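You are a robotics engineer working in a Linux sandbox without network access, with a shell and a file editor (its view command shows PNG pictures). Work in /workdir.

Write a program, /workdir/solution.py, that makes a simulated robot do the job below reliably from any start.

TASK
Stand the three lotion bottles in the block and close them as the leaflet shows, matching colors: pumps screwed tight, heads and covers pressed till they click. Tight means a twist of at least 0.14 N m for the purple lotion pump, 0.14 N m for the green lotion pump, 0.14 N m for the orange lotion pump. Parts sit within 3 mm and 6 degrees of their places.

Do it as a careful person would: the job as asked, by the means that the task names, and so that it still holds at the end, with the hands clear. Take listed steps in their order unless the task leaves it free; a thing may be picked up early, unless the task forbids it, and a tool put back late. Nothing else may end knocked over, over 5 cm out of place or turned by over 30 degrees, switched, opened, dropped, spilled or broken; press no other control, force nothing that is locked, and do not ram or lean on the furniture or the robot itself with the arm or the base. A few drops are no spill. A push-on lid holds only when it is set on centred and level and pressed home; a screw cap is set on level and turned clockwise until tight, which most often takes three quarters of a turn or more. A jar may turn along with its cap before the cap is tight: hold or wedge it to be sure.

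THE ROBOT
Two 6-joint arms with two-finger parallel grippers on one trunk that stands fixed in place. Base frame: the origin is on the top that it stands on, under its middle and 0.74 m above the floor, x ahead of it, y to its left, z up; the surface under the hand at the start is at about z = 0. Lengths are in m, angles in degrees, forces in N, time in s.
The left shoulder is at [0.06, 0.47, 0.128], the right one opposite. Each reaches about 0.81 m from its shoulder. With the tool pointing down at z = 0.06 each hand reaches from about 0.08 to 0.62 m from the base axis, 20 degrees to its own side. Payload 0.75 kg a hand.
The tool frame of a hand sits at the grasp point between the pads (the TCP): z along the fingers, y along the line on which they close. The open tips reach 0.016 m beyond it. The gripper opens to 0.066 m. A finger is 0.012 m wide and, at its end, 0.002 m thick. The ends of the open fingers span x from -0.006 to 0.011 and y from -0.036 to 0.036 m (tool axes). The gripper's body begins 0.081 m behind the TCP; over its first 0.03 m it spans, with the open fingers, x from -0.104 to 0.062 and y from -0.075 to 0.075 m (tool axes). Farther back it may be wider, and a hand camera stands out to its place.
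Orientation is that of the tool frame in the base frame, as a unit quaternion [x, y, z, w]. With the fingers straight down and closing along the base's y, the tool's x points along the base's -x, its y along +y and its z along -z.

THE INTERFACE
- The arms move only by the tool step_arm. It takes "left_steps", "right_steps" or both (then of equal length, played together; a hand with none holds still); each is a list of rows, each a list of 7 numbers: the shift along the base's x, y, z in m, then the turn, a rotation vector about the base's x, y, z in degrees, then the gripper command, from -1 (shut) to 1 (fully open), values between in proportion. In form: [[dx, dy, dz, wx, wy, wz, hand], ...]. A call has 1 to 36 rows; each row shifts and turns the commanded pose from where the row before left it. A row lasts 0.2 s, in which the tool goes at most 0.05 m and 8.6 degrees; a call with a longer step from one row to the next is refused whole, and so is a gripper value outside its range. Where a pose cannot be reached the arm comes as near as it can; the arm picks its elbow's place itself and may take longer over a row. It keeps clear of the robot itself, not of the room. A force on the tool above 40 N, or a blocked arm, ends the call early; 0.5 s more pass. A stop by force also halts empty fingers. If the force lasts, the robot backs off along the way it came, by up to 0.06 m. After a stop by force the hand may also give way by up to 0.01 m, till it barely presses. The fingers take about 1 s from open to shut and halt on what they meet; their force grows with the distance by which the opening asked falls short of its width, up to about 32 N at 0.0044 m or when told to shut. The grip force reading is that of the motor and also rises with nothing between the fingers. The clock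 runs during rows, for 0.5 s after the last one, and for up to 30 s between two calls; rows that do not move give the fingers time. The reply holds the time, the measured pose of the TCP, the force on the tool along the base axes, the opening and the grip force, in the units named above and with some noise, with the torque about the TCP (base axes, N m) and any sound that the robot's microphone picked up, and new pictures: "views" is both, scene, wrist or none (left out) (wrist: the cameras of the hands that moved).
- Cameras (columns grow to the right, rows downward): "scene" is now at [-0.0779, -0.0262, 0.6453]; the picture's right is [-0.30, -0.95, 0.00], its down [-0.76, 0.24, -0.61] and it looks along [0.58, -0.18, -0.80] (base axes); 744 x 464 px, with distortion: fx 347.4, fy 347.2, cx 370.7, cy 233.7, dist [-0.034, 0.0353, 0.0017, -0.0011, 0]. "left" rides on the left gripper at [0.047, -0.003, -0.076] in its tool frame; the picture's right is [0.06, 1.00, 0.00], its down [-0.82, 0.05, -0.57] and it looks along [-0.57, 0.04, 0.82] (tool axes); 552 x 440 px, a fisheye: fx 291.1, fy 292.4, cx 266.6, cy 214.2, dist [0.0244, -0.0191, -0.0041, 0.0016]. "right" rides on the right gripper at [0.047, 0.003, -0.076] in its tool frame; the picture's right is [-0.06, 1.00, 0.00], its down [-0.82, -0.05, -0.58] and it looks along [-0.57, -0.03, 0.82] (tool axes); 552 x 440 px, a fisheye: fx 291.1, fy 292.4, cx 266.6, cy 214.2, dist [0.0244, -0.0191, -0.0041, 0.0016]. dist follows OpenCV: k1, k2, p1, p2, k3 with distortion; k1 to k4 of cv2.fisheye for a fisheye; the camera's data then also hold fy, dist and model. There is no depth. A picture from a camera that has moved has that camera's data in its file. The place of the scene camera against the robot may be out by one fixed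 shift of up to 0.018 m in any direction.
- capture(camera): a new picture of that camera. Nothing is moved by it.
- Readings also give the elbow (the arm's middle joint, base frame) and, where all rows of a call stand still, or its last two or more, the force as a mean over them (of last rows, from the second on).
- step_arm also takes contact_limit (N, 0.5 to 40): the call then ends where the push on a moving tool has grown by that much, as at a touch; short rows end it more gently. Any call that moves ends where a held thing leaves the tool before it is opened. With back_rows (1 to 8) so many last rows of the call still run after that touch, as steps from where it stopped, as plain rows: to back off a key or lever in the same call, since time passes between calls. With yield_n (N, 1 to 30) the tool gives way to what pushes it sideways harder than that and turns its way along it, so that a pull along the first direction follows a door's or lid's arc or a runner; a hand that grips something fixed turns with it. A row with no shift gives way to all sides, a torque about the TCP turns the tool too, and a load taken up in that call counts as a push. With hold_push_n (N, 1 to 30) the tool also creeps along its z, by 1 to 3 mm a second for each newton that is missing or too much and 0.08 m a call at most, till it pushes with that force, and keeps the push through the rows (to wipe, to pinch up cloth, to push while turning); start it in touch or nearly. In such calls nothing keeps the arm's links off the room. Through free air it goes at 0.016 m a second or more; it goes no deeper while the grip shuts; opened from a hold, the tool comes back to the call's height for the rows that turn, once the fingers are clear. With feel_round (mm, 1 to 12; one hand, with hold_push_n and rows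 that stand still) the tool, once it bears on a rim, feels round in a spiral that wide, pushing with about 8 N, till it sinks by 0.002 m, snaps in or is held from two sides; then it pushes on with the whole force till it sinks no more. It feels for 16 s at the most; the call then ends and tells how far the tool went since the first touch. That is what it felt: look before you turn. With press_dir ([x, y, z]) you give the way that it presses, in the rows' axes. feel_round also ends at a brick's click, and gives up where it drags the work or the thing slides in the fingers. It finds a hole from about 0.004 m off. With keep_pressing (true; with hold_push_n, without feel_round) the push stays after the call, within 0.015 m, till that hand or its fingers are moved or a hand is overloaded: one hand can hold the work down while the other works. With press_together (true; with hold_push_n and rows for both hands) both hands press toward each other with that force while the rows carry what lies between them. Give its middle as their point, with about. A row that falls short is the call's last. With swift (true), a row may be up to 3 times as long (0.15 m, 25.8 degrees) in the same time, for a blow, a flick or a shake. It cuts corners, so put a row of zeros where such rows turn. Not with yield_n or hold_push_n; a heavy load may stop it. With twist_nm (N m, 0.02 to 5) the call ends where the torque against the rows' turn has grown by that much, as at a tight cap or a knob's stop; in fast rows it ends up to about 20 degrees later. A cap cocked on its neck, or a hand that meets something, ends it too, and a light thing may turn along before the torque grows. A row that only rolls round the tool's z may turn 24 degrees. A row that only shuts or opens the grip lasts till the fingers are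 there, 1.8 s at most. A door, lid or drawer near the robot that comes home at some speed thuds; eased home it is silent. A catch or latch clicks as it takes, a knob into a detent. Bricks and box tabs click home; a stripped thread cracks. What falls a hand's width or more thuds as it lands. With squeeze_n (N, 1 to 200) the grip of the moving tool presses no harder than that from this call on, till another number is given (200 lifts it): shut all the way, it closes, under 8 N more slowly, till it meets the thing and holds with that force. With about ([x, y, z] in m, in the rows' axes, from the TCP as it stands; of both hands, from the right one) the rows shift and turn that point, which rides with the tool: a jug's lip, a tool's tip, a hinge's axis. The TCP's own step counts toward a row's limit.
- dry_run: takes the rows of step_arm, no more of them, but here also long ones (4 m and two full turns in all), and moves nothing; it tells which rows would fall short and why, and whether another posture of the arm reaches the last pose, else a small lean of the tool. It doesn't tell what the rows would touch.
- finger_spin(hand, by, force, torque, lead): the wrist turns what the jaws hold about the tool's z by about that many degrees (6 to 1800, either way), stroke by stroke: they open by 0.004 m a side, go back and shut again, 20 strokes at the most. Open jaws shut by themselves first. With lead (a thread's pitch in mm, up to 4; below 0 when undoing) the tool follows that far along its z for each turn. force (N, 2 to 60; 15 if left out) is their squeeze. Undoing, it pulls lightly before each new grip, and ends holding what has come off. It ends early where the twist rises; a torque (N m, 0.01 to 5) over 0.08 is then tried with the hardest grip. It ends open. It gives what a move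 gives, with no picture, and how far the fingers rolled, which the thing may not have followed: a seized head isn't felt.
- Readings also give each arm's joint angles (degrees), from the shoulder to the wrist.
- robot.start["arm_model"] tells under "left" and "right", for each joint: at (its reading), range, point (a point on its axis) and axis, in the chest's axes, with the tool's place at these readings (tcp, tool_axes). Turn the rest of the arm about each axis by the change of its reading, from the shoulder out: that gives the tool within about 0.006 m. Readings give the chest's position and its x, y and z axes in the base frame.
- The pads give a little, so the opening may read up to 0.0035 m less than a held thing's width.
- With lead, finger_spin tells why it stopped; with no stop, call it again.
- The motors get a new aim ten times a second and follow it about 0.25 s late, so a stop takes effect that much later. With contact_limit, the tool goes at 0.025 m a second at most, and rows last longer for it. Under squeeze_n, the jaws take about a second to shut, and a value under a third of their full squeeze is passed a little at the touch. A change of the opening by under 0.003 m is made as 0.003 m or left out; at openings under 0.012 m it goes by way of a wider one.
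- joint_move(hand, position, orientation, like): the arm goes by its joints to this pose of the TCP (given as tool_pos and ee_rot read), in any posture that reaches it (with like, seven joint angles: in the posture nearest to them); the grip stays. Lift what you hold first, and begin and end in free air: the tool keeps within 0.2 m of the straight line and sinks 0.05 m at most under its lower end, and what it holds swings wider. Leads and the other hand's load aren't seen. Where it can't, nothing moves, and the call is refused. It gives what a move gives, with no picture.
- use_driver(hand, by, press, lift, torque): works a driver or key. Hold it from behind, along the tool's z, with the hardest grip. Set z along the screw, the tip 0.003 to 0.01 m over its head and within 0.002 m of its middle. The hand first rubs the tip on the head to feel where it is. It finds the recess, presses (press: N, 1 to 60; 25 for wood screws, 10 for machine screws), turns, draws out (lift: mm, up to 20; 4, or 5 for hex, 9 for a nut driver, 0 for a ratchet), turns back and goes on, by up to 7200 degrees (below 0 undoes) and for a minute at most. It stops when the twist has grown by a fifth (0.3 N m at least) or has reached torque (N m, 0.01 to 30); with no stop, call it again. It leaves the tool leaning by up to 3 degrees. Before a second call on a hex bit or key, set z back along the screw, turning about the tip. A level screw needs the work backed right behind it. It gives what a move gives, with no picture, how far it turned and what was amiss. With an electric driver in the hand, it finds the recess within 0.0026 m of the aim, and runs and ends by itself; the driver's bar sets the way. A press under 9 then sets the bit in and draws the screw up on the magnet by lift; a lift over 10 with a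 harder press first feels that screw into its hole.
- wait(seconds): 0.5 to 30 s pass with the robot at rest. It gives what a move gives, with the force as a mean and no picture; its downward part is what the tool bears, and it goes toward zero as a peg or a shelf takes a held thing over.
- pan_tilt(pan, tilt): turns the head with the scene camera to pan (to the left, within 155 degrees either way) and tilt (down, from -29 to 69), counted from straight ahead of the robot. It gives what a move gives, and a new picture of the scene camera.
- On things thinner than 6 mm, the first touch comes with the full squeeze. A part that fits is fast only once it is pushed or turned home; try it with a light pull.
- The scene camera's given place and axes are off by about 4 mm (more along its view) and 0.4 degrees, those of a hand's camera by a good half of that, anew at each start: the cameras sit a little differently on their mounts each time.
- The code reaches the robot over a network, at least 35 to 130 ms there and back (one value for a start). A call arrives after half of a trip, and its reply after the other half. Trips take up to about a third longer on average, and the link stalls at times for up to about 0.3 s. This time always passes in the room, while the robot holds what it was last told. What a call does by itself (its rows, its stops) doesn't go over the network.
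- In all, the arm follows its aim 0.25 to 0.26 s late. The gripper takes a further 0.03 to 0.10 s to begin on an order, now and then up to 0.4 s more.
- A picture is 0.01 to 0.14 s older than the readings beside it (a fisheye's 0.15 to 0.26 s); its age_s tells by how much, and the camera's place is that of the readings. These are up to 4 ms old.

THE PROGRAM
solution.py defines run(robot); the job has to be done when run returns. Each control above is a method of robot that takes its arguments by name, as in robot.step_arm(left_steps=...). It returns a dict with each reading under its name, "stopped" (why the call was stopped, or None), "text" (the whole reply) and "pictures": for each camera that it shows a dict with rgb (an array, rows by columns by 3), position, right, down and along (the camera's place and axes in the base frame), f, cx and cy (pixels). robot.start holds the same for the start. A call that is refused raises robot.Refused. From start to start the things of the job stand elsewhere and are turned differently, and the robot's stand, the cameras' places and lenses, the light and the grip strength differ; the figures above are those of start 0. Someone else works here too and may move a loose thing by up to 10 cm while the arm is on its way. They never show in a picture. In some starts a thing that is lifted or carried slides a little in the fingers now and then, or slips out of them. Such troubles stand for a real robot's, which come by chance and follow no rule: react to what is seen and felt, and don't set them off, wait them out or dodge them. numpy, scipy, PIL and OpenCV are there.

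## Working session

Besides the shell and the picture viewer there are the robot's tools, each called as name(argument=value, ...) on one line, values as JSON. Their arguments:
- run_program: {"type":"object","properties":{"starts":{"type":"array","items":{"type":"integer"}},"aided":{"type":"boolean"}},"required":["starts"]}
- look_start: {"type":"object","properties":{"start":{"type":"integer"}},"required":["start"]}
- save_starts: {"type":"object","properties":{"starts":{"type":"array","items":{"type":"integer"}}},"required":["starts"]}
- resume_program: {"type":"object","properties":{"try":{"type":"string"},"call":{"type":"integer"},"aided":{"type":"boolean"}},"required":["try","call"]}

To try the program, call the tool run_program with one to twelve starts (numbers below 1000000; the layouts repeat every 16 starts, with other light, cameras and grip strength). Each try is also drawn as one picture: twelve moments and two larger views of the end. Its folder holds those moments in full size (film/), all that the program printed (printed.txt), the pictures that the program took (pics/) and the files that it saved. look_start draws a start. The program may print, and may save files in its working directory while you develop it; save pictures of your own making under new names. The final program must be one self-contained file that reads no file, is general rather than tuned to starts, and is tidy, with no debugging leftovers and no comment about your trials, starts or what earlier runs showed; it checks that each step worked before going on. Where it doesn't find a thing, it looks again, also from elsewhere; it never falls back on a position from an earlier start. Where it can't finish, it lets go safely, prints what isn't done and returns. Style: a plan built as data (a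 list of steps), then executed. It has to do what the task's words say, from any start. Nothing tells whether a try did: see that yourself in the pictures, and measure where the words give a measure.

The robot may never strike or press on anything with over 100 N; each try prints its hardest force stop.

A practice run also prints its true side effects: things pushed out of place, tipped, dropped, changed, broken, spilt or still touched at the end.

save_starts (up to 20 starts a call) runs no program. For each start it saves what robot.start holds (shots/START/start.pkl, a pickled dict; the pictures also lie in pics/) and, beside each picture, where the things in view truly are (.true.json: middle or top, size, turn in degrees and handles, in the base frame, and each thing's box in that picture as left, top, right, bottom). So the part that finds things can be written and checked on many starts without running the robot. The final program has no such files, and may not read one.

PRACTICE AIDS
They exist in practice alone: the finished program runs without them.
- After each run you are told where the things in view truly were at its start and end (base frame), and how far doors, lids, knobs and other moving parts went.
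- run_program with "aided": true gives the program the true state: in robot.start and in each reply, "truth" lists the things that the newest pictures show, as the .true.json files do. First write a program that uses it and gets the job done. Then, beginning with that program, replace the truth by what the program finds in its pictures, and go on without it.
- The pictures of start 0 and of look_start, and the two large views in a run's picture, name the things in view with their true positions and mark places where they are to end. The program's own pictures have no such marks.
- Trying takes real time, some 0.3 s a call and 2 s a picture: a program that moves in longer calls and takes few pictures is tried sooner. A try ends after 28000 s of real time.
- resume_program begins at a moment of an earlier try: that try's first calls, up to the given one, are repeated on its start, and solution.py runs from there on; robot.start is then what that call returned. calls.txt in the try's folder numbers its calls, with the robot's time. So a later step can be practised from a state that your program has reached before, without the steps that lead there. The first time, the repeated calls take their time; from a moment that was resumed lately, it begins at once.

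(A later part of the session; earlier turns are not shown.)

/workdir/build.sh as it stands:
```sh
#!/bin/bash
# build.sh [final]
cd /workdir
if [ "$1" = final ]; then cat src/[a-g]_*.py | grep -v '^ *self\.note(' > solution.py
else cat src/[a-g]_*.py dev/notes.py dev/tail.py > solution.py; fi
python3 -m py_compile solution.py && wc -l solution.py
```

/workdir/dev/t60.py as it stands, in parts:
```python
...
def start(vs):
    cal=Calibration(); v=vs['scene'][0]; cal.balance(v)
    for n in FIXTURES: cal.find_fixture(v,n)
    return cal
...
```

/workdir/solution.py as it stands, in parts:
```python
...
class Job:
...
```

run_program(starts=[148,150,151,153,154,159,162,163,168,171,172,173])

```text
start 148: the program ran to its end; ended at 3259 s after 1108 calls; force stops 0; side effects: none; picture: runs/039_start148/film.png
truly, at the start (base frame, m): capping block middle [0.346, 0.09, 0.027], turned -90.0 degrees; purple lotion bottle middle [0.339, 0.285, 0.053], turned 150.0 degrees; green lotion bottle middle [0.221, 0.243, 0.053], turned -113.0 degrees; orange lotion bottle middle [0.451, 0.047, 0.053], turned -35.0 degrees; purple lotion pump middle [0.153, -0.118, 0.016], turned -34.0 degrees; purple pump head middle [0.224, 0.113, 0.019], turned 29.0 degrees; purple pump cover middle [0.392, -0.219, 0.027], turned -109.0 degrees; green lotion pump middle [0.45, -0.068, 0.025], turned -167.0 degrees; green pump head middle [0.189, 0.321, 0.019], turned -80.0 degrees; green pump cover middle [0.519, -0.186, 0.015], turned -92.0 degrees; orange lotion pump middle [0.438, 0.169, 0.025], turned -112.0 degrees; orange pump head middle [0.273, -0.05, 0.019], turned 84.0 degrees; orange pump cover middle [0.215, -0.197, 0.028], turned -76.0 degrees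; white prep board middle [0.326, 0.09, 0.005], turned -90.0 degrees; pump rack middle [0.336, -0.11, 0.043], turned -90.0 degrees; capping leaflet middle [0.594, 0.115, 0.133], turned -90.0 degrees
truly, at the end (base frame, m): capping block middle [0.346, 0.09, 0.027], turned -90.0 degrees; purple lotion bottle middle [0.355, 0.174, 0.063], turned -90.0 degrees; green lotion bottle middle [0.355, 0.09, 0.063], turned -90.0 degrees; orange lotion bottle middle [0.355, 0.005, 0.063], turned 0.0 degrees; purple lotion pump middle [0.355, 0.174, 0.081], turned 42.0 degrees; purple pump cover middle [0.355, 0.174, 0.127], turned -36.0 degrees; green lotion pump middle [0.355, 0.09, 0.081], turned -103.0 degrees; green pump cover middle [0.355, 0.09, 0.127], turned 179.0 degrees; orange lotion pump middle [0.355, 0.005, 0.081], turned 71.0 degrees; orange pump cover middle [0.355, 0.005, 0.127], turned -74.0 degrees; guest towel middle [0.296, -0.403, 0.019], its own corners [[0.24, -0.294, 0.003], [0.224, -0.432, 0.019], [0.186, -0.512, 0.007], [0.314, -0.306, 0.05]], 33% lying open; pump rack middle [0.336, -0.11, 0.043], turned -90.0 degrees; white prep board middle [0.326, 0.09, 0.005], turned -90.0 degrees
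Looking again: the orange pump does not sit right.
Looking again: the orange bottle was not found.
Looking again: the orange bottle was not found.
Looking again: the orange bottle was not found.
Looking again: no hand can take the orange bottle.
Looking again: the orange pump is not where it should be.
Looking again: the green cover is not where it should be.
All three bottles are closed.

start 150: the program ran to its end; ended at 1761 s after 690 calls; force stops 0; side effects: none; picture: runs/039_start150/film.png
truly, at the start (base frame, m): capping block middle [0.346, 0.09, 0.027], turned -90.0 degrees; purple lotion bottle middle [0.36, 0.271, 0.053], turned 85.0 degrees; green lotion bottle middle [0.217, 0.205, 0.053], turned -123.0 degrees; orange lotion bottle middle [0.437, 0.077, 0.053], turned -88.0 degrees; purple lotion pump middle [0.153, -0.075, 0.024], turned -138.0 degrees; purple pump head middle [0.242, 0.012, 0.019], turned -176.0 degrees; purple pump cover middle [0.483, -0.175, 0.027], turned -35.0 degrees; green lotion pump middle [0.435, -0.071, 0.025], turned 113.0 degrees; green pump head middle [0.155, 0.298, 0.009], turned -99.0 degrees; green pump cover middle [0.288, -0.178, 0.028], turned -90.0 degrees; orange lotion pump middle [0.434, 0.141, 0.025], turned -95.0 degrees; orange pump head middle [0.194, -0.019, 0.019], turned -63.0 degrees; orange pump cover middle [0.189, -0.213, 0.028], turned -117.0 degrees; white prep board middle [0.326, 0.09, 0.005], turned -90.0 degrees; pump rack middle [0.336, -0.11, 0.043], turned -90.0 degrees; capping leaflet middle [0.593, 0.09, 0.133], turned -90.0 degrees
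truly, at the end (base frame, m): capping block middle [0.347, 0.09, 0.027], turned -90.0 degrees; purple lotion bottle middle [0.355, 0.175, 0.063], turned -89.0 degrees; green lotion bottle middle [0.355, 0.09, 0.063], turned -90.0 degrees; orange lotion bottle middle [0.355, 0.005, 0.063], turned -90.0 degrees; purple lotion pump middle [0.355, 0.175, 0.081], turned -136.0 degrees; purple pump cover middle [0.355, 0.175, 0.127], turned 84.0 degrees; green lotion pump middle [0.355, 0.09, 0.081], turned -129.0 degrees; green pump cover middle [0.355, 0.09, 0.127], turned -172.0 degrees; orange lotion pump middle [0.355, 0.005, 0.081], turned -37.0 degrees; orange pump cover middle [0.355, 0.005, 0.127], turned -163.0 degrees; guest towel middle [0.296, -0.403, 0.019], its own corners [[0.24, -0.294, 0.003], [0.224, -0.432, 0.019], [0.186, -0.512, 0.007], [0.314, -0.306, 0.05]], 33% lying open; pump rack middle [0.337, -0.11, 0.043], turned -90.0 degrees; white prep board middle [0.327, 0.09, 0.005], turned -90.0 degrees
Looking again: the green cover is not where it should be.
All three bottles are closed.

start 151: the program ran to its end; ended at 1403 s after 521 calls; force stops 0; side effects: none; picture: runs/039_start151/film.png
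truly, at the start (base frame, m): capping block middle [0.346, 0.09, 0.027], turned -90.0 degrees; purple lotion bottle middle [0.315, 0.309, 0.053], turned -180.0 degrees; green lotion bottle middle [0.172, 0.253, 0.053], turned -156.0 degrees; orange lotion bottle middle [0.437, 0.27, 0.053], turned 25.0 degrees; purple lotion pump middle [0.222, -0.192, 0.025], turned -79.0 degrees; purple pump head middle [0.224, -0.025, 0.019], turned -111.0 degrees; purple pump cover middle [0.517, -0.157, 0.015], turned -83.0 degrees; green lotion pump middle [0.426, 0.005, 0.025], turned 173.0 degrees; green pump head middle [0.247, 0.228, 0.019], turned -141.0 degrees; green pump cover middle [0.383, -0.203, 0.027], turned 37.0 degrees; orange lotion pump middle [0.461, -0.129, 0.025], turned 171.0 degrees; orange pump head middle [0.223, 0.025, 0.019], turned 42.0 degrees; orange pump cover middle [0.277, -0.258, 0.018], turned -61.0 degrees; pump rack middle [0.336, -0.11, 0.043], turned -90.0 degrees; white prep board middle [0.326, 0.09, 0.005], turned -90.0 degrees; capping leaflet middle [0.593, 0.09, 0.133], turned -90.0 degrees
truly, at the end (base frame, m): capping block middle [0.347, 0.09, 0.027], turned -90.0 degrees; purple lotion bottle middle [0.355, 0.175, 0.063], turned -88.0 degrees; green lotion bottle middle [0.355, 0.09, 0.063], turned -90.0 degrees; orange lotion bottle middle [0.356, 0.005, 0.063], turned -90.0 degrees; purple lotion pump middle [0.355, 0.175, 0.081], turned 155.0 degrees; purple pump cover middle [0.355, 0.175, 0.127], turned 25.0 degrees; green lotion pump middle [0.355, 0.09, 0.081], turned 21.0 degrees; green pump cover middle [0.355, 0.09, 0.127], turned -39.0 degrees; orange lotion pump middle [0.356, 0.005, 0.081], turned 91.0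 degrees; orange pump cover middle [0.356, 0.005, 0.127], turned -76.0 degrees; guest towel middle [0.296, -0.403, 0.019], its own corners [[0.24, -0.293, 0.003], [0.224, -0.432, 0.019], [0.186, -0.512, 0.007], [0.315, -0.306, 0.05]], 33% lying open; pump rack middle [0.337, -0.11, 0.043], turned -90.0 degrees; white prep board middle [0.326, 0.09, 0.005], turned -90.0 degrees
All three bottles are closed.

start 153: the program ran to its end; ended at 7654 s after 2248 calls; force stops 1, the hardest at 43 N; side effects: none; picture: runs/039_start153/film.png
truly, at the start (base frame, m): capping block middle [0.399, 0.117, 0.027], turned 99.0 degrees; purple lotion bottle middle [0.336, 0.305, 0.053], turned -90.0 degrees; green lotion bottle middle [0.171, 0.203, 0.053], turned -86.0 degrees; orange lotion bottle middle [0.421, 0.305, 0.053], turned -90.0 degrees; purple lotion pump middle [0.161, -0.17, 0.016], turned -13.0 degrees; purple pump head middle [0.272, 0.01, 0.019], turned 150.0 degrees; purple pump cover middle [0.52, -0.191, 0.015], turned 81.0 degrees; green lotion pump middle [0.357, -0.061, 0.025], turned 111.0 degrees; green pump head middle [0.149, 0.262, 0.009], turned 94.0 degrees; green pump cover middle [0.377, -0.211, 0.027], turned -49.0 degrees; orange lotion pump middle [0.336, -0.11, 0.066], turned -90.0 degrees; orange pump head middle [0.251, 0.069, 0.019], turned 86.0 degrees; orange pump cover middle [0.18, -0.239, 0.028], turned -137.0 degrees; pump rack middle [0.336, -0.11, 0.043], turned -90.0 degrees; white prep board middle [0.326, 0.09, 0.005], turned -90.0 degrees; capping leaflet middle [0.597, 0.081, 0.133], turned -89.0 degrees
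truly, at the end (base frame, m): capping block middle [0.399, 0.116, 0.027], turned 99.0 degrees; purple lotion bottle middle [0.234, 0.197, 0.053], turned 90.0 degrees; green lotion bottle middle [0.49, 0.127, 0.038], turned -180.0 degrees; orange lotion bottle middle [0.439, 0.208, 0.052], turned 113.0 degrees; purple lotion pump middle [0.234, 0.197, 0.071], turned 100.0 degrees; purple pump cover middle [0.234, 0.197, 0.117], turned -156.0 degrees; green lotion pump middle [0.49, 0.145, 0.038], turned -180.0 degrees; green pump head middle [0.49, 0.197, 0.036], turned 38.0 degrees; green pump cover middle [0.377, -0.211, 0.027], turned -49.0 degrees; orange pump cover middle [0.491, 0.233, 0.025], turned -73.0 degrees; guest towel middle [0.296, -0.403, 0.019], its own corners [[0.24, -0.293, 0.003], [0.224, -0.432, 0.019], [0.186, -0.512, 0.007], [0.315, -0.306, 0.05]], 33% lying open; pump rack middle [0.336, -0.11, 0.043], turned -90.0 degrees; white prep board middle [0.326, 0.09, 0.005], turned -90.0 degrees
Looking again: the green head is not where it should be.
Looking again: the green head did not click.
Looking again: the green pump was not found.
Looking again: no hand can take the green bottle.
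Looking again: no hand can take the green bottle.
Looking again: no hand can take the green bottle.
Looking again: no hand can take the green bottle.
Looking again: no hand can take the green bottle.
Looking again: no hand can take the green bottle.
Looking again: the orange pump was not found.
Looking again: the purple bottle was not found.
Looking again: the purple pump was not found.
Looking again: the orange bottle sits badly in the fingers.
Looking again: the orange head was not found.
Looking again: the block is not where it was.
Looking again: the purple bottle was not found.
Looking again: the orange bottle does not go in.
Looking again: the purple bottle does not go in.
Looking again: the purple head was not found.
Looking again: the block is not where it was.
Looking again: the purple bottle sits badly in the fingers.
Looking again: the orange bottle sits badly in the fingers.
Looking again: the block is not where it was.
Not done: purple bottle, green bottle, orange bottle, purple pump, green pump, orange pump, purple head, green head, orange head, purple cover, green cover, orange cover.

start 154: the program ran to its end; ended at 1628 s after 605 calls; force stops 0; side effects: none; picture: runs/039_start154/film.png
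truly, at the start (base frame, m): capping block middle [0.34, -0.002, 0.027], turned -89.0 degrees; purple lotion bottle middle [0.341, 0.189, 0.053], turned -75.0 degrees; green lotion bottle middle [0.226, 0.176, 0.053], turned 89.0 degrees; orange lotion bottle middle [0.406, 0.18, 0.053], turned 82.0 degrees; purple lotion pump middle [0.071, -0.153, 0.016], turned -45.0 degrees; purple pump head middle [0.175, -0.081, 0.019], turned -169.0 degrees; purple pump cover middle [0.401, -0.304, 0.027], turned -163.0 degrees; green lotion pump middle [0.425, -0.075, 0.025], turned 133.0 degrees; green pump head middle [0.231, 0.107, 0.019], turned 120.0 degrees; green pump cover middle [0.469, -0.286, 0.027], turned 155.0 degrees; orange lotion pump middle [0.333, -0.202, 0.066], turned -89.0 degrees; orange pump head middle [0.263, 0.244, 0.019], turned 125.0 degrees; orange pump cover middle [0.186, -0.26, 0.028], turned -80.0 degrees; white prep board middle [0.319, -0.002, 0.005], turned -89.0 degrees; pump rack middle [0.333, -0.202, 0.043], turned -89.0 degrees; capping leaflet middle [0.6, -0.02, 0.133], turned -90.0 degrees
truly, at the end (base frame, m): capping block middle [0.338, -0.002, 0.027], turned -90.0 degrees; purple lotion bottle middle [0.347, 0.084, 0.063], turned -90.0 degrees; green lotion bottle middle [0.347, -0.001, 0.063], turned -90.0 degrees; orange lotion bottle middle [0.347, -0.086, 0.063], turned -90.0 degrees; purple lotion pump middle [0.347, 0.084, 0.081], turned 26.0 degrees; purple pump cover middle [0.347, 0.084, 0.127], turned -170.0 degrees; green lotion pump middle [0.347, -0.001, 0.081], turned 7.0 degrees; green pump cover middle [0.347, -0.001, 0.127], turned -165.0 degrees; orange lotion pump middle [0.347, -0.086, 0.081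], turned 31.0 degrees; orange pump cover middle [0.347, -0.086, 0.127], turned -80.0 degrees; guest towel middle [0.296, -0.503, 0.019], its own corners [[0.24, -0.393, 0.003], [0.224, -0.532, 0.019], [0.186, -0.612, 0.007], [0.315, -0.406, 0.05]], 33% lying open; pump rack middle [0.333, -0.201, 0.043], turned -89.0 degrees
All three bottles are closed.

start 159: the program ran to its end; ended at 1529 s after 587 calls; force stops 0; side effects: none; picture: runs/039_start159/film.png
truly, at the start (base frame, m): capping block middle [0.35, 0.121, 0.027], turned -73.0 degrees; purple lotion bottle middle [0.336, 0.305, 0.053], turned -90.0 degrees; green lotion bottle middle [0.17, 0.302, 0.053], turned -159.0 degrees; orange lotion bottle middle [0.407, 0.309, 0.053], turned 24.0 degrees; purple lotion pump middle [0.179, -0.159, 0.025], turned 160.0 degrees; purple pump head middle [0.147, -0.027, 0.009], turned 135.0 degrees; purple pump cover middle [0.471, -0.185, 0.027], turned 55.0 degrees; green lotion pump middle [0.417, -0.062, 0.025], turned 177.0 degrees; green pump head middle [0.18, 0.212, 0.019], turned -39.0 degrees; green pump cover middle [0.371, -0.194, 0.027], turned -84.0 degrees; orange lotion pump middle [0.309, -0.069, 0.025], turned -136.0 degrees; orange pump head middle [0.278, 0.284, 0.019], turned -8.0 degrees; orange pump cover middle [0.245, -0.235, 0.028], turned -94.0 degrees; pump rack middle [0.336, -0.11, 0.043], turned -90.0 degrees; white prep board middle [0.326, 0.09, 0.005], turned -90.0 degrees; guest towel middle [0.296, -0.403, 0.019], its own corners [[0.24, -0.293, 0.003], [0.224, -0.432, 0.019], [0.186, -0.512, 0.007], [0.315, -0.306, 0.05]], 33% lying open
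truly, at the end (base frame, m): capping block middle [0.351, 0.121, 0.027], turned -73.0 degrees; purple lotion bottle middle [0.334, 0.204, 0.063], turned -73.0 degrees; green lotion bottle middle [0.359, 0.123, 0.063], turned -74.0 degrees; orange lotion bottle middle [0.383, 0.042, 0.063], turned -73.0 degrees; purple lotion pump middle [0.334, 0.204, 0.081], turned 49.0 degrees; purple pump cover middle [0.334, 0.204, 0.127], turned 90.0 degrees; green lotion pump middle [0.359, 0.123, 0.081], turned 45.0 degrees; green pump cover middle [0.359, 0.123, 0.127], turned -164.0 degrees; orange lotion pump middle [0.383, 0.042, 0.081], turned 23.0 degrees; orange pump cover middle [0.383, 0.042, 0.127], turned -136.0 degrees; guest towel middle [0.296, -0.403, 0.019], its own corners [[0.24, -0.293, 0.003], [0.224, -0.432, 0.019], [0.186, -0.512, 0.007], [0.315, -0.306, 0.05]], 33% lying open; pump rack middle [0.337, -0.11, 0.043], turned -90.0 degrees; white prep board middle [0.326, 0.09, 0.005], turned -90.0 degrees
All three bottles are closed.

start 162: the program ran to its end; ended at 1713 s after 643 calls; force stops 0; side effects: none; picture: runs/039_start162/film.png
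truly, at the start (base frame, m): capping block middle [0.346, 0.09, 0.027], turned -90.0 degrees; purple lotion bottle middle [0.437, 0.162, 0.053], turned 11.0 degrees; green lotion bottle middle [0.237, 0.251, 0.053], turned 85.0 degrees; orange lotion bottle middle [0.455, 0.08, 0.053], turned -86.0 degrees; purple lotion pump middle [0.171, -0.166, 0.016], turned -177.0 degrees; purple pump head middle [0.175, -0.002, 0.019], turned -76.0 degrees; purple pump cover middle [0.39, -0.225, 0.027], turned 161.0 degrees; green lotion pump middle [0.412, -0.085, 0.028], turned 172.0 degrees; green pump head middle [0.145, 0.3, 0.009], turned -87.0 degrees; green pump cover middle [0.303, -0.234, 0.028], turned 138.0 degrees; orange lotion pump middle [0.336, -0.11, 0.066], turned -90.0 degrees; orange pump head middle [0.169, -0.045, 0.019], turned -135.0 degrees; orange pump cover middle [0.163, -0.301, 0.018], turned -83.0 degrees; white prep board middle [0.326, 0.09, 0.005], turned -90.0 degrees; pump rack middle [0.336, -0.11, 0.043], turned -90.0 degrees; guest towel middle [0.296, -0.403, 0.019], its own corners [[0.24, -0.294, 0.003], [0.224, -0.432, 0.019], [0.186, -0.512, 0.007], [0.314, -0.306, 0.05]], 33% lying open
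truly, at the end (base frame, m): capping block middle [0.346, 0.09, 0.027], turned -90.0 degrees; purple lotion bottle middle [0.354, 0.175, 0.063], turned -90.0 degrees; green lotion bottle middle [0.354, 0.09, 0.063], turned -90.0 degrees; orange lotion bottle middle [0.355, 0.005, 0.063], turned -90.0 degrees; purple lotion pump middle [0.354, 0.175, 0.081], turned 62.0 degrees; purple pump cover middle [0.354, 0.175, 0.127], turned 16.0 degrees; green lotion pump middle [0.354, 0.09, 0.081], turned 74.0 degrees; green pump cover middle [0.354, 0.09, 0.127], turned -166.0 degrees; orange lotion pump middle [0.355, 0.005, 0.081], turned 125.0 degrees; orange pump cover middle [0.355, 0.005, 0.127], turned 49.0 degrees; guest towel middle [0.296, -0.403, 0.019], its own corners [[0.24, -0.294, 0.003], [0.224, -0.432, 0.019], [0.186, -0.512, 0.007], [0.314, -0.306, 0.05]], 33% lying open; pump rack middle [0.336, -0.11, 0.043], turned -90.0 degrees; white prep board middle [0.326, 0.09, 0.005], turned -90.0 degrees
Looking again: the purple cover is not where it should be.
All three bottles are closed.

start 163: the program ran to its end; ended at 1759 s after 664 calls; force stops 0; side effects: none; picture: runs/039_start163/film.png
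truly, at the start (base frame, m): capping block middle [0.346, 0.14, 0.027], turned -90.0 degrees; purple lotion bottle middle [0.451, 0.33, 0.053], turned 24.0 degrees; green lotion bottle middle [0.1, 0.315, 0.021], turned 38.0 degrees; orange lotion bottle middle [0.451, 0.012, 0.053], turned -85.0 degrees; purple lotion pump middle [0.138, -0.053, 0.016], turned -89.0 degrees; purple pump head middle [0.273, 0.038, 0.019], turned -95.0 degrees; purple pump cover middle [0.378, -0.162, 0.027], turned -5.0 degrees; green lotion pump middle [0.436, 0.092, 0.025], turned 167.0 degrees; green pump head middle [0.137, 0.271, 0.009], turned -174.0 degrees; green pump cover middle [0.307, -0.184, 0.028], turned -32.0 degrees; orange lotion pump middle [0.432, 0.17, 0.025], turned -179.0 degrees; orange pump head middle [0.172, 0.016, 0.019], turned -12.0 degrees; orange pump cover middle [0.222, -0.182, 0.028], turned -136.0 degrees; pump rack middle [0.336, -0.06, 0.043], turned -90.0 degrees; white prep board middle [0.326, 0.14, 0.005], turned -90.0 degrees; capping leaflet middle [0.602, 0.128, 0.133], turned -90.0 degrees
truly, at the end (base frame, m): capping block middle [0.346, 0.14, 0.027], turned -90.0 degrees; purple lotion bottle middle [0.354, 0.225, 0.063], turned -90.0 degrees; green lotion bottle middle [0.355, 0.139, 0.063], turned -90.0 degrees; orange lotion bottle middle [0.355, 0.054, 0.063], turned -90.0 degrees; purple lotion pump middle [0.354, 0.225, 0.081], turned -148.0 degrees; purple pump cover middle [0.355, 0.225, 0.127], turned 64.0 degrees; green lotion pump middle [0.355, 0.139, 0.081], turned -130.0 degrees; green pump cover middle [0.355, 0.139, 0.127], turned -135.0 degrees; orange lotion pump middle [0.355, 0.054, 0.081], turned 2.0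 degrees; orange pump cover middle [0.355, 0.054, 0.127], turned -103.0 degrees; guest towel middle [0.296, -0.353, 0.019], its own corners [[0.24, -0.243, 0.003], [0.224, -0.382, 0.019], [0.186, -0.462, 0.007], [0.315, -0.256, 0.05]], 33% lying open; white prep board middle [0.326, 0.14, 0.005], turned -90.0 degrees; pump rack middle [0.337, -0.06, 0.043], turned -90.0 degrees; capping leaflet middle [0.602, 0.128, 0.133], turned -90.0 degrees
Looking again: the green bottle is not where it should be.
All three bottles are closed.

start 168: the program ran to its end; ended at 1613 s after 657 calls; force stops 0; side effects: none; picture: runs/039_start168/film.png
truly, at the start (base frame, m): capping block middle [0.346, 0.09, 0.027], turned -90.0 degrees; purple lotion bottle middle [0.455, 0.192, 0.053], turned -22.0 degrees; green lotion bottle middle [0.107, 0.226, 0.021], turned 40.0 degrees; orange lotion bottle middle [0.414, 0.291, 0.053], turned 38.0 degrees; purple lotion pump middle [0.214, -0.25, 0.016], turned 31.0 degrees; purple pump head middle [0.264, 0.001, 0.019], turned 37.0 degrees; purple pump cover middle [0.328, -0.27, 0.015], turned 1.0 degrees; green lotion pump middle [0.314, -0.075, 0.025], turned 133.0 degrees; green pump head middle [0.141, 0.205, 0.009], turned -75.0 degrees; green pump cover middle [0.519, -0.206, 0.015], turned -97.0 degrees; orange lotion pump middle [0.421, 0.017, 0.025], turned -179.0 degrees; orange pump head middle [0.249, -0.044, 0.019], turned 34.0 degrees; orange pump cover middle [0.186, -0.071, 0.028], turned 52.0 degrees; pump rack middle [0.336, -0.11, 0.043], turned -90.0 degrees; white prep board middle [0.326, 0.09, 0.005], turned -90.0 degrees; capping leaflet middle [0.602, 0.099, 0.133],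 turned -90.0 degrees
truly, at the end (base frame, m): capping block middle [0.347, 0.09, 0.027], turned -90.0 degrees; purple lotion bottle middle [0.354, 0.174, 0.063], turned -90.0 degrees; green lotion bottle middle [0.355, 0.09, 0.063], turned -90.0 degrees; orange lotion bottle middle [0.355, 0.004, 0.063], turned -90.0 degrees; purple lotion pump middle [0.354, 0.174, 0.081], turned 72.0 degrees; purple pump cover middle [0.354, 0.174, 0.127], turned -126.0 degrees; green lotion pump middle [0.355, 0.09, 0.081], turned -93.0 degrees; green pump cover middle [0.355, 0.09, 0.127], turned -17.0 degrees; orange lotion pump middle [0.355, 0.004, 0.081], turned -62.0 degrees; orange pump cover middle [0.356, 0.004, 0.127], turned 75.0 degrees; guest towel middle [0.296, -0.402, 0.019], its own corners [[0.24, -0.293, 0.003], [0.224, -0.433, 0.018], [0.186, -0.512, 0.007], [0.315, -0.306, 0.043]], 33% lying open; pump rack middle [0.336, -0.11, 0.043], turned -90.0 degrees; white prep board middle [0.326, 0.09, 0.005], turned -90.0 degrees
All three bottles are closed.

start 171: the program ran to its end; ended at 1615 s after 628 calls; force stops 0; side effects: none; picture: runs/039_start171/film.png
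truly, at the start (base frame, m): capping block middle [0.369, 0.077, 0.027], turned -87.0 degrees; purple lotion bottle middle [0.319, 0.266, 0.053], turned 31.0 degrees; green lotion bottle middle [0.174, 0.311, 0.053], turned -132.0 degrees; orange lotion bottle middle [0.446, 0.296, 0.053], turned 147.0 degrees; purple lotion pump middle [0.184, -0.067, 0.025], turned -173.0 degrees; purple pump head middle [0.136, 0.004, 0.009], turned 135.0 degrees; purple pump cover middle [0.463, -0.269, 0.015], turned -2.0 degrees; green lotion pump middle [0.458, -0.092, 0.025], turned 173.0 degrees; green pump head middle [0.233, 0.251, 0.019], turned -50.0 degrees; green pump cover middle [0.298, -0.232, 0.028], turned 19.0 degrees; orange lotion pump middle [0.336, -0.11, 0.066], turned -90.0 degrees; orange pump head middle [0.276, 0.084, 0.019], turned 4.0 degrees; orange pump cover middle [0.127, -0.173, 0.016], turned -91.0 degrees; pump rack middle [0.336, -0.11, 0.043], turned -90.0 degrees; white prep board middle [0.326, 0.09, 0.005], turned -90.0 degrees; capping leaflet middle [0.593, 0.09, 0.133], turned -90.0 degrees
truly, at the end (base frame, m): capping block middle [0.37, 0.077, 0.027], turned -87.0 degrees; purple lotion bottle middle [0.375, 0.162, 0.063], turned -87.0 degrees; green lotion bottle middle [0.378, 0.077, 0.063], turned -88.0 degrees; orange lotion bottle middle [0.382, -0.007, 0.063], turned -87.0 degrees; purple lotion pump middle [0.375, 0.162, 0.081], turned -137.0 degrees; purple pump cover middle [0.375, 0.162, 0.127], turned -111.0 degrees; green lotion pump middle [0.379, 0.077, 0.081], turned 108.0 degrees; green pump cover middle [0.379, 0.077, 0.127], turned -19.0 degrees; orange lotion pump middle [0.382, -0.007, 0.081], turned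 101.0 degrees; orange pump cover middle [0.382, -0.007, 0.127], turned -117.0 degrees; guest towel middle [0.296, -0.403, 0.019], its own corners [[0.24, -0.293, 0.003], [0.224, -0.432, 0.019], [0.186, -0.512, 0.007], [0.315, -0.306, 0.05]], 33% lying open; pump rack middle [0.337, -0.11, 0.043], turned -90.0 degrees; white prep board middle [0.326, 0.09, 0.005], turned -90.0 degrees
All three bottles are closed.

start 172: the program ran to its end; ended at 1522 s after 623 calls; force stops 0; side effects: none; picture: runs/039_start172/film.png
truly, at the start (base frame, m): capping block middle [0.346, -0.01, 0.027], turned -90.0 degrees; purple lotion bottle middle [0.454, 0.03, 0.053], turned -7.0 degrees; green lotion bottle middle [0.174, 0.163, 0.053], turned -149.0 degrees; orange lotion bottle middle [0.374, 0.21, 0.053], turned 175.0 degrees; purple lotion pump middle [0.158, -0.335, 0.029], turned -160.0 degrees; purple pump head middle [0.262, -0.111, 0.019], turned 14.0 degrees; purple pump cover middle [0.4, -0.33, 0.027], turned -99.0 degrees; green lotion pump middle [0.444, -0.124, 0.025], turned 111.0 degrees; green pump head middle [0.154, 0.234, 0.009], turned 94.0 degrees; green pump cover middle [0.467, -0.318, 0.027], turned -164.0 degrees; orange lotion pump middle [0.354, -0.155, 0.025], turned 87.0 degrees; orange pump head middle [0.272, 0.058, 0.019], turned -12.0 degrees; orange pump cover middle [0.181, -0.262, 0.028], turned 105.0 degrees; white prep board middle [0.326, -0.01, 0.005], turned -90.0 degrees; capping leaflet middle [0.595, -0.015, 0.133], turned -90.0 degrees; pump rack middle [0.336, -0.21, 0.043], turned -90.0 degrees
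truly, at the end (base frame, m): capping block middle [0.346, -0.01, 0.027], turned -90.0 degrees; purple lotion bottle middle [0.355, 0.076, 0.063], turned -90.0 degrees; green lotion bottle middle [0.355, -0.009, 0.063], turned -90.0 degrees; orange lotion bottle middle [0.355, -0.094, 0.063], turned -90.0 degrees; purple lotion pump middle [0.355, 0.076, 0.081], turned -173.0 degrees; purple pump cover middle [0.355, 0.076, 0.127], turned -100.0 degrees; green lotion pump middle [0.355, -0.009, 0.081], turned -121.0 degrees; green pump cover middle [0.355, -0.009, 0.127], turned -123.0 degrees; orange lotion pump middle [0.355, -0.094, 0.081], turned -82.0 degrees; orange pump cover middle [0.355, -0.094, 0.127], turned 98.0 degrees; guest towel middle [0.296, -0.503, 0.019], its own corners [[0.24, -0.393, 0.003], [0.224, -0.532, 0.019], [0.186, -0.612, 0.007], [0.315, -0.406, 0.05]], 33% lying open; pump rack middle [0.336, -0.21, 0.043], turned -90.0 degrees
All three bottles are closed.

start 173: the program ran to its end; ended at 1606 s after 575 calls; force stops 0; side effects: none; picture: runs/039_start173/film.png
truly, at the start (base frame, m): capping block middle [0.316, 0.075, 0.027], turned -89.0 degrees; purple lotion bottle middle [0.433, 0.201, 0.053], turned 82.0 degrees; green lotion bottle middle [0.226, 0.248, 0.053], turned 79.0 degrees; orange lotion bottle middle [0.337, 0.264, 0.053], turned -160.0 degrees; purple lotion pump middle [0.168, -0.184, 0.025], turned -129.0 degrees; purple pump head middle [0.23, 0.074, 0.019], turned 78.0 degrees; purple pump cover middle [0.448, -0.219, 0.027], turned 76.0 degrees; green lotion pump middle [0.407, 0.057, 0.025], turned -169.0 degrees; green pump head middle [0.179, 0.324, 0.019],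 turned -148.0 degrees; green pump cover middle [0.311, -0.227, 0.028], turned -104.0 degrees; orange lotion pump middle [0.336, -0.11, 0.066], turned -90.0 degrees; orange pump head middle [0.195, -0.017, 0.019], turned 73.0 degrees; orange pump cover middle [0.176, -0.294, 0.018], turned 4.0 degrees; pump rack middle [0.336, -0.11, 0.043], turned -90.0 degrees; white prep board middle [0.326, 0.09, 0.005], turned -90.0 degrees; capping leaflet middle [0.593, 0.09, 0.133], turned -90.0 degrees
truly, at the end (base frame, m): capping block middle [0.317, 0.075, 0.027], turned -89.0 degrees; purple lotion bottle middle [0.325, 0.16, 0.063], turned -89.0 degrees; green lotion bottle middle [0.326, 0.075, 0.063], turned -89.0 degrees; orange lotion bottle middle [0.326, -0.01, 0.063], turned -89.0 degrees; purple lotion pump middle [0.325, 0.16, 0.081], turned 71.0 degrees; purple pump cover middle [0.325, 0.16, 0.127], turned -3.0 degrees; green lotion pump middle [0.326, 0.075, 0.081], turned 22.0 degrees; green pump cover middle [0.326, 0.075, 0.127], turned -128.0 degrees; orange lotion pump middle [0.326, -0.01, 0.081], turned 77.0 degrees; orange pump cover middle [0.327, -0.01, 0.127], turned -101.0 degrees; guest towel middle [0.296, -0.403, 0.019], its own corners [[0.24, -0.294, 0.003], [0.224, -0.432, 0.019], [0.186, -0.512, 0.007], [0.311, -0.305, 0.044]], 33% lying open; pump rack middle [0.336, -0.11, 0.043], turned -90.0 degrees; white prep board middle [0.327, 0.09, 0.005], turned -90.0 degrees
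Looking again: the green head is not where it should be.
All three bottles are closed.
```

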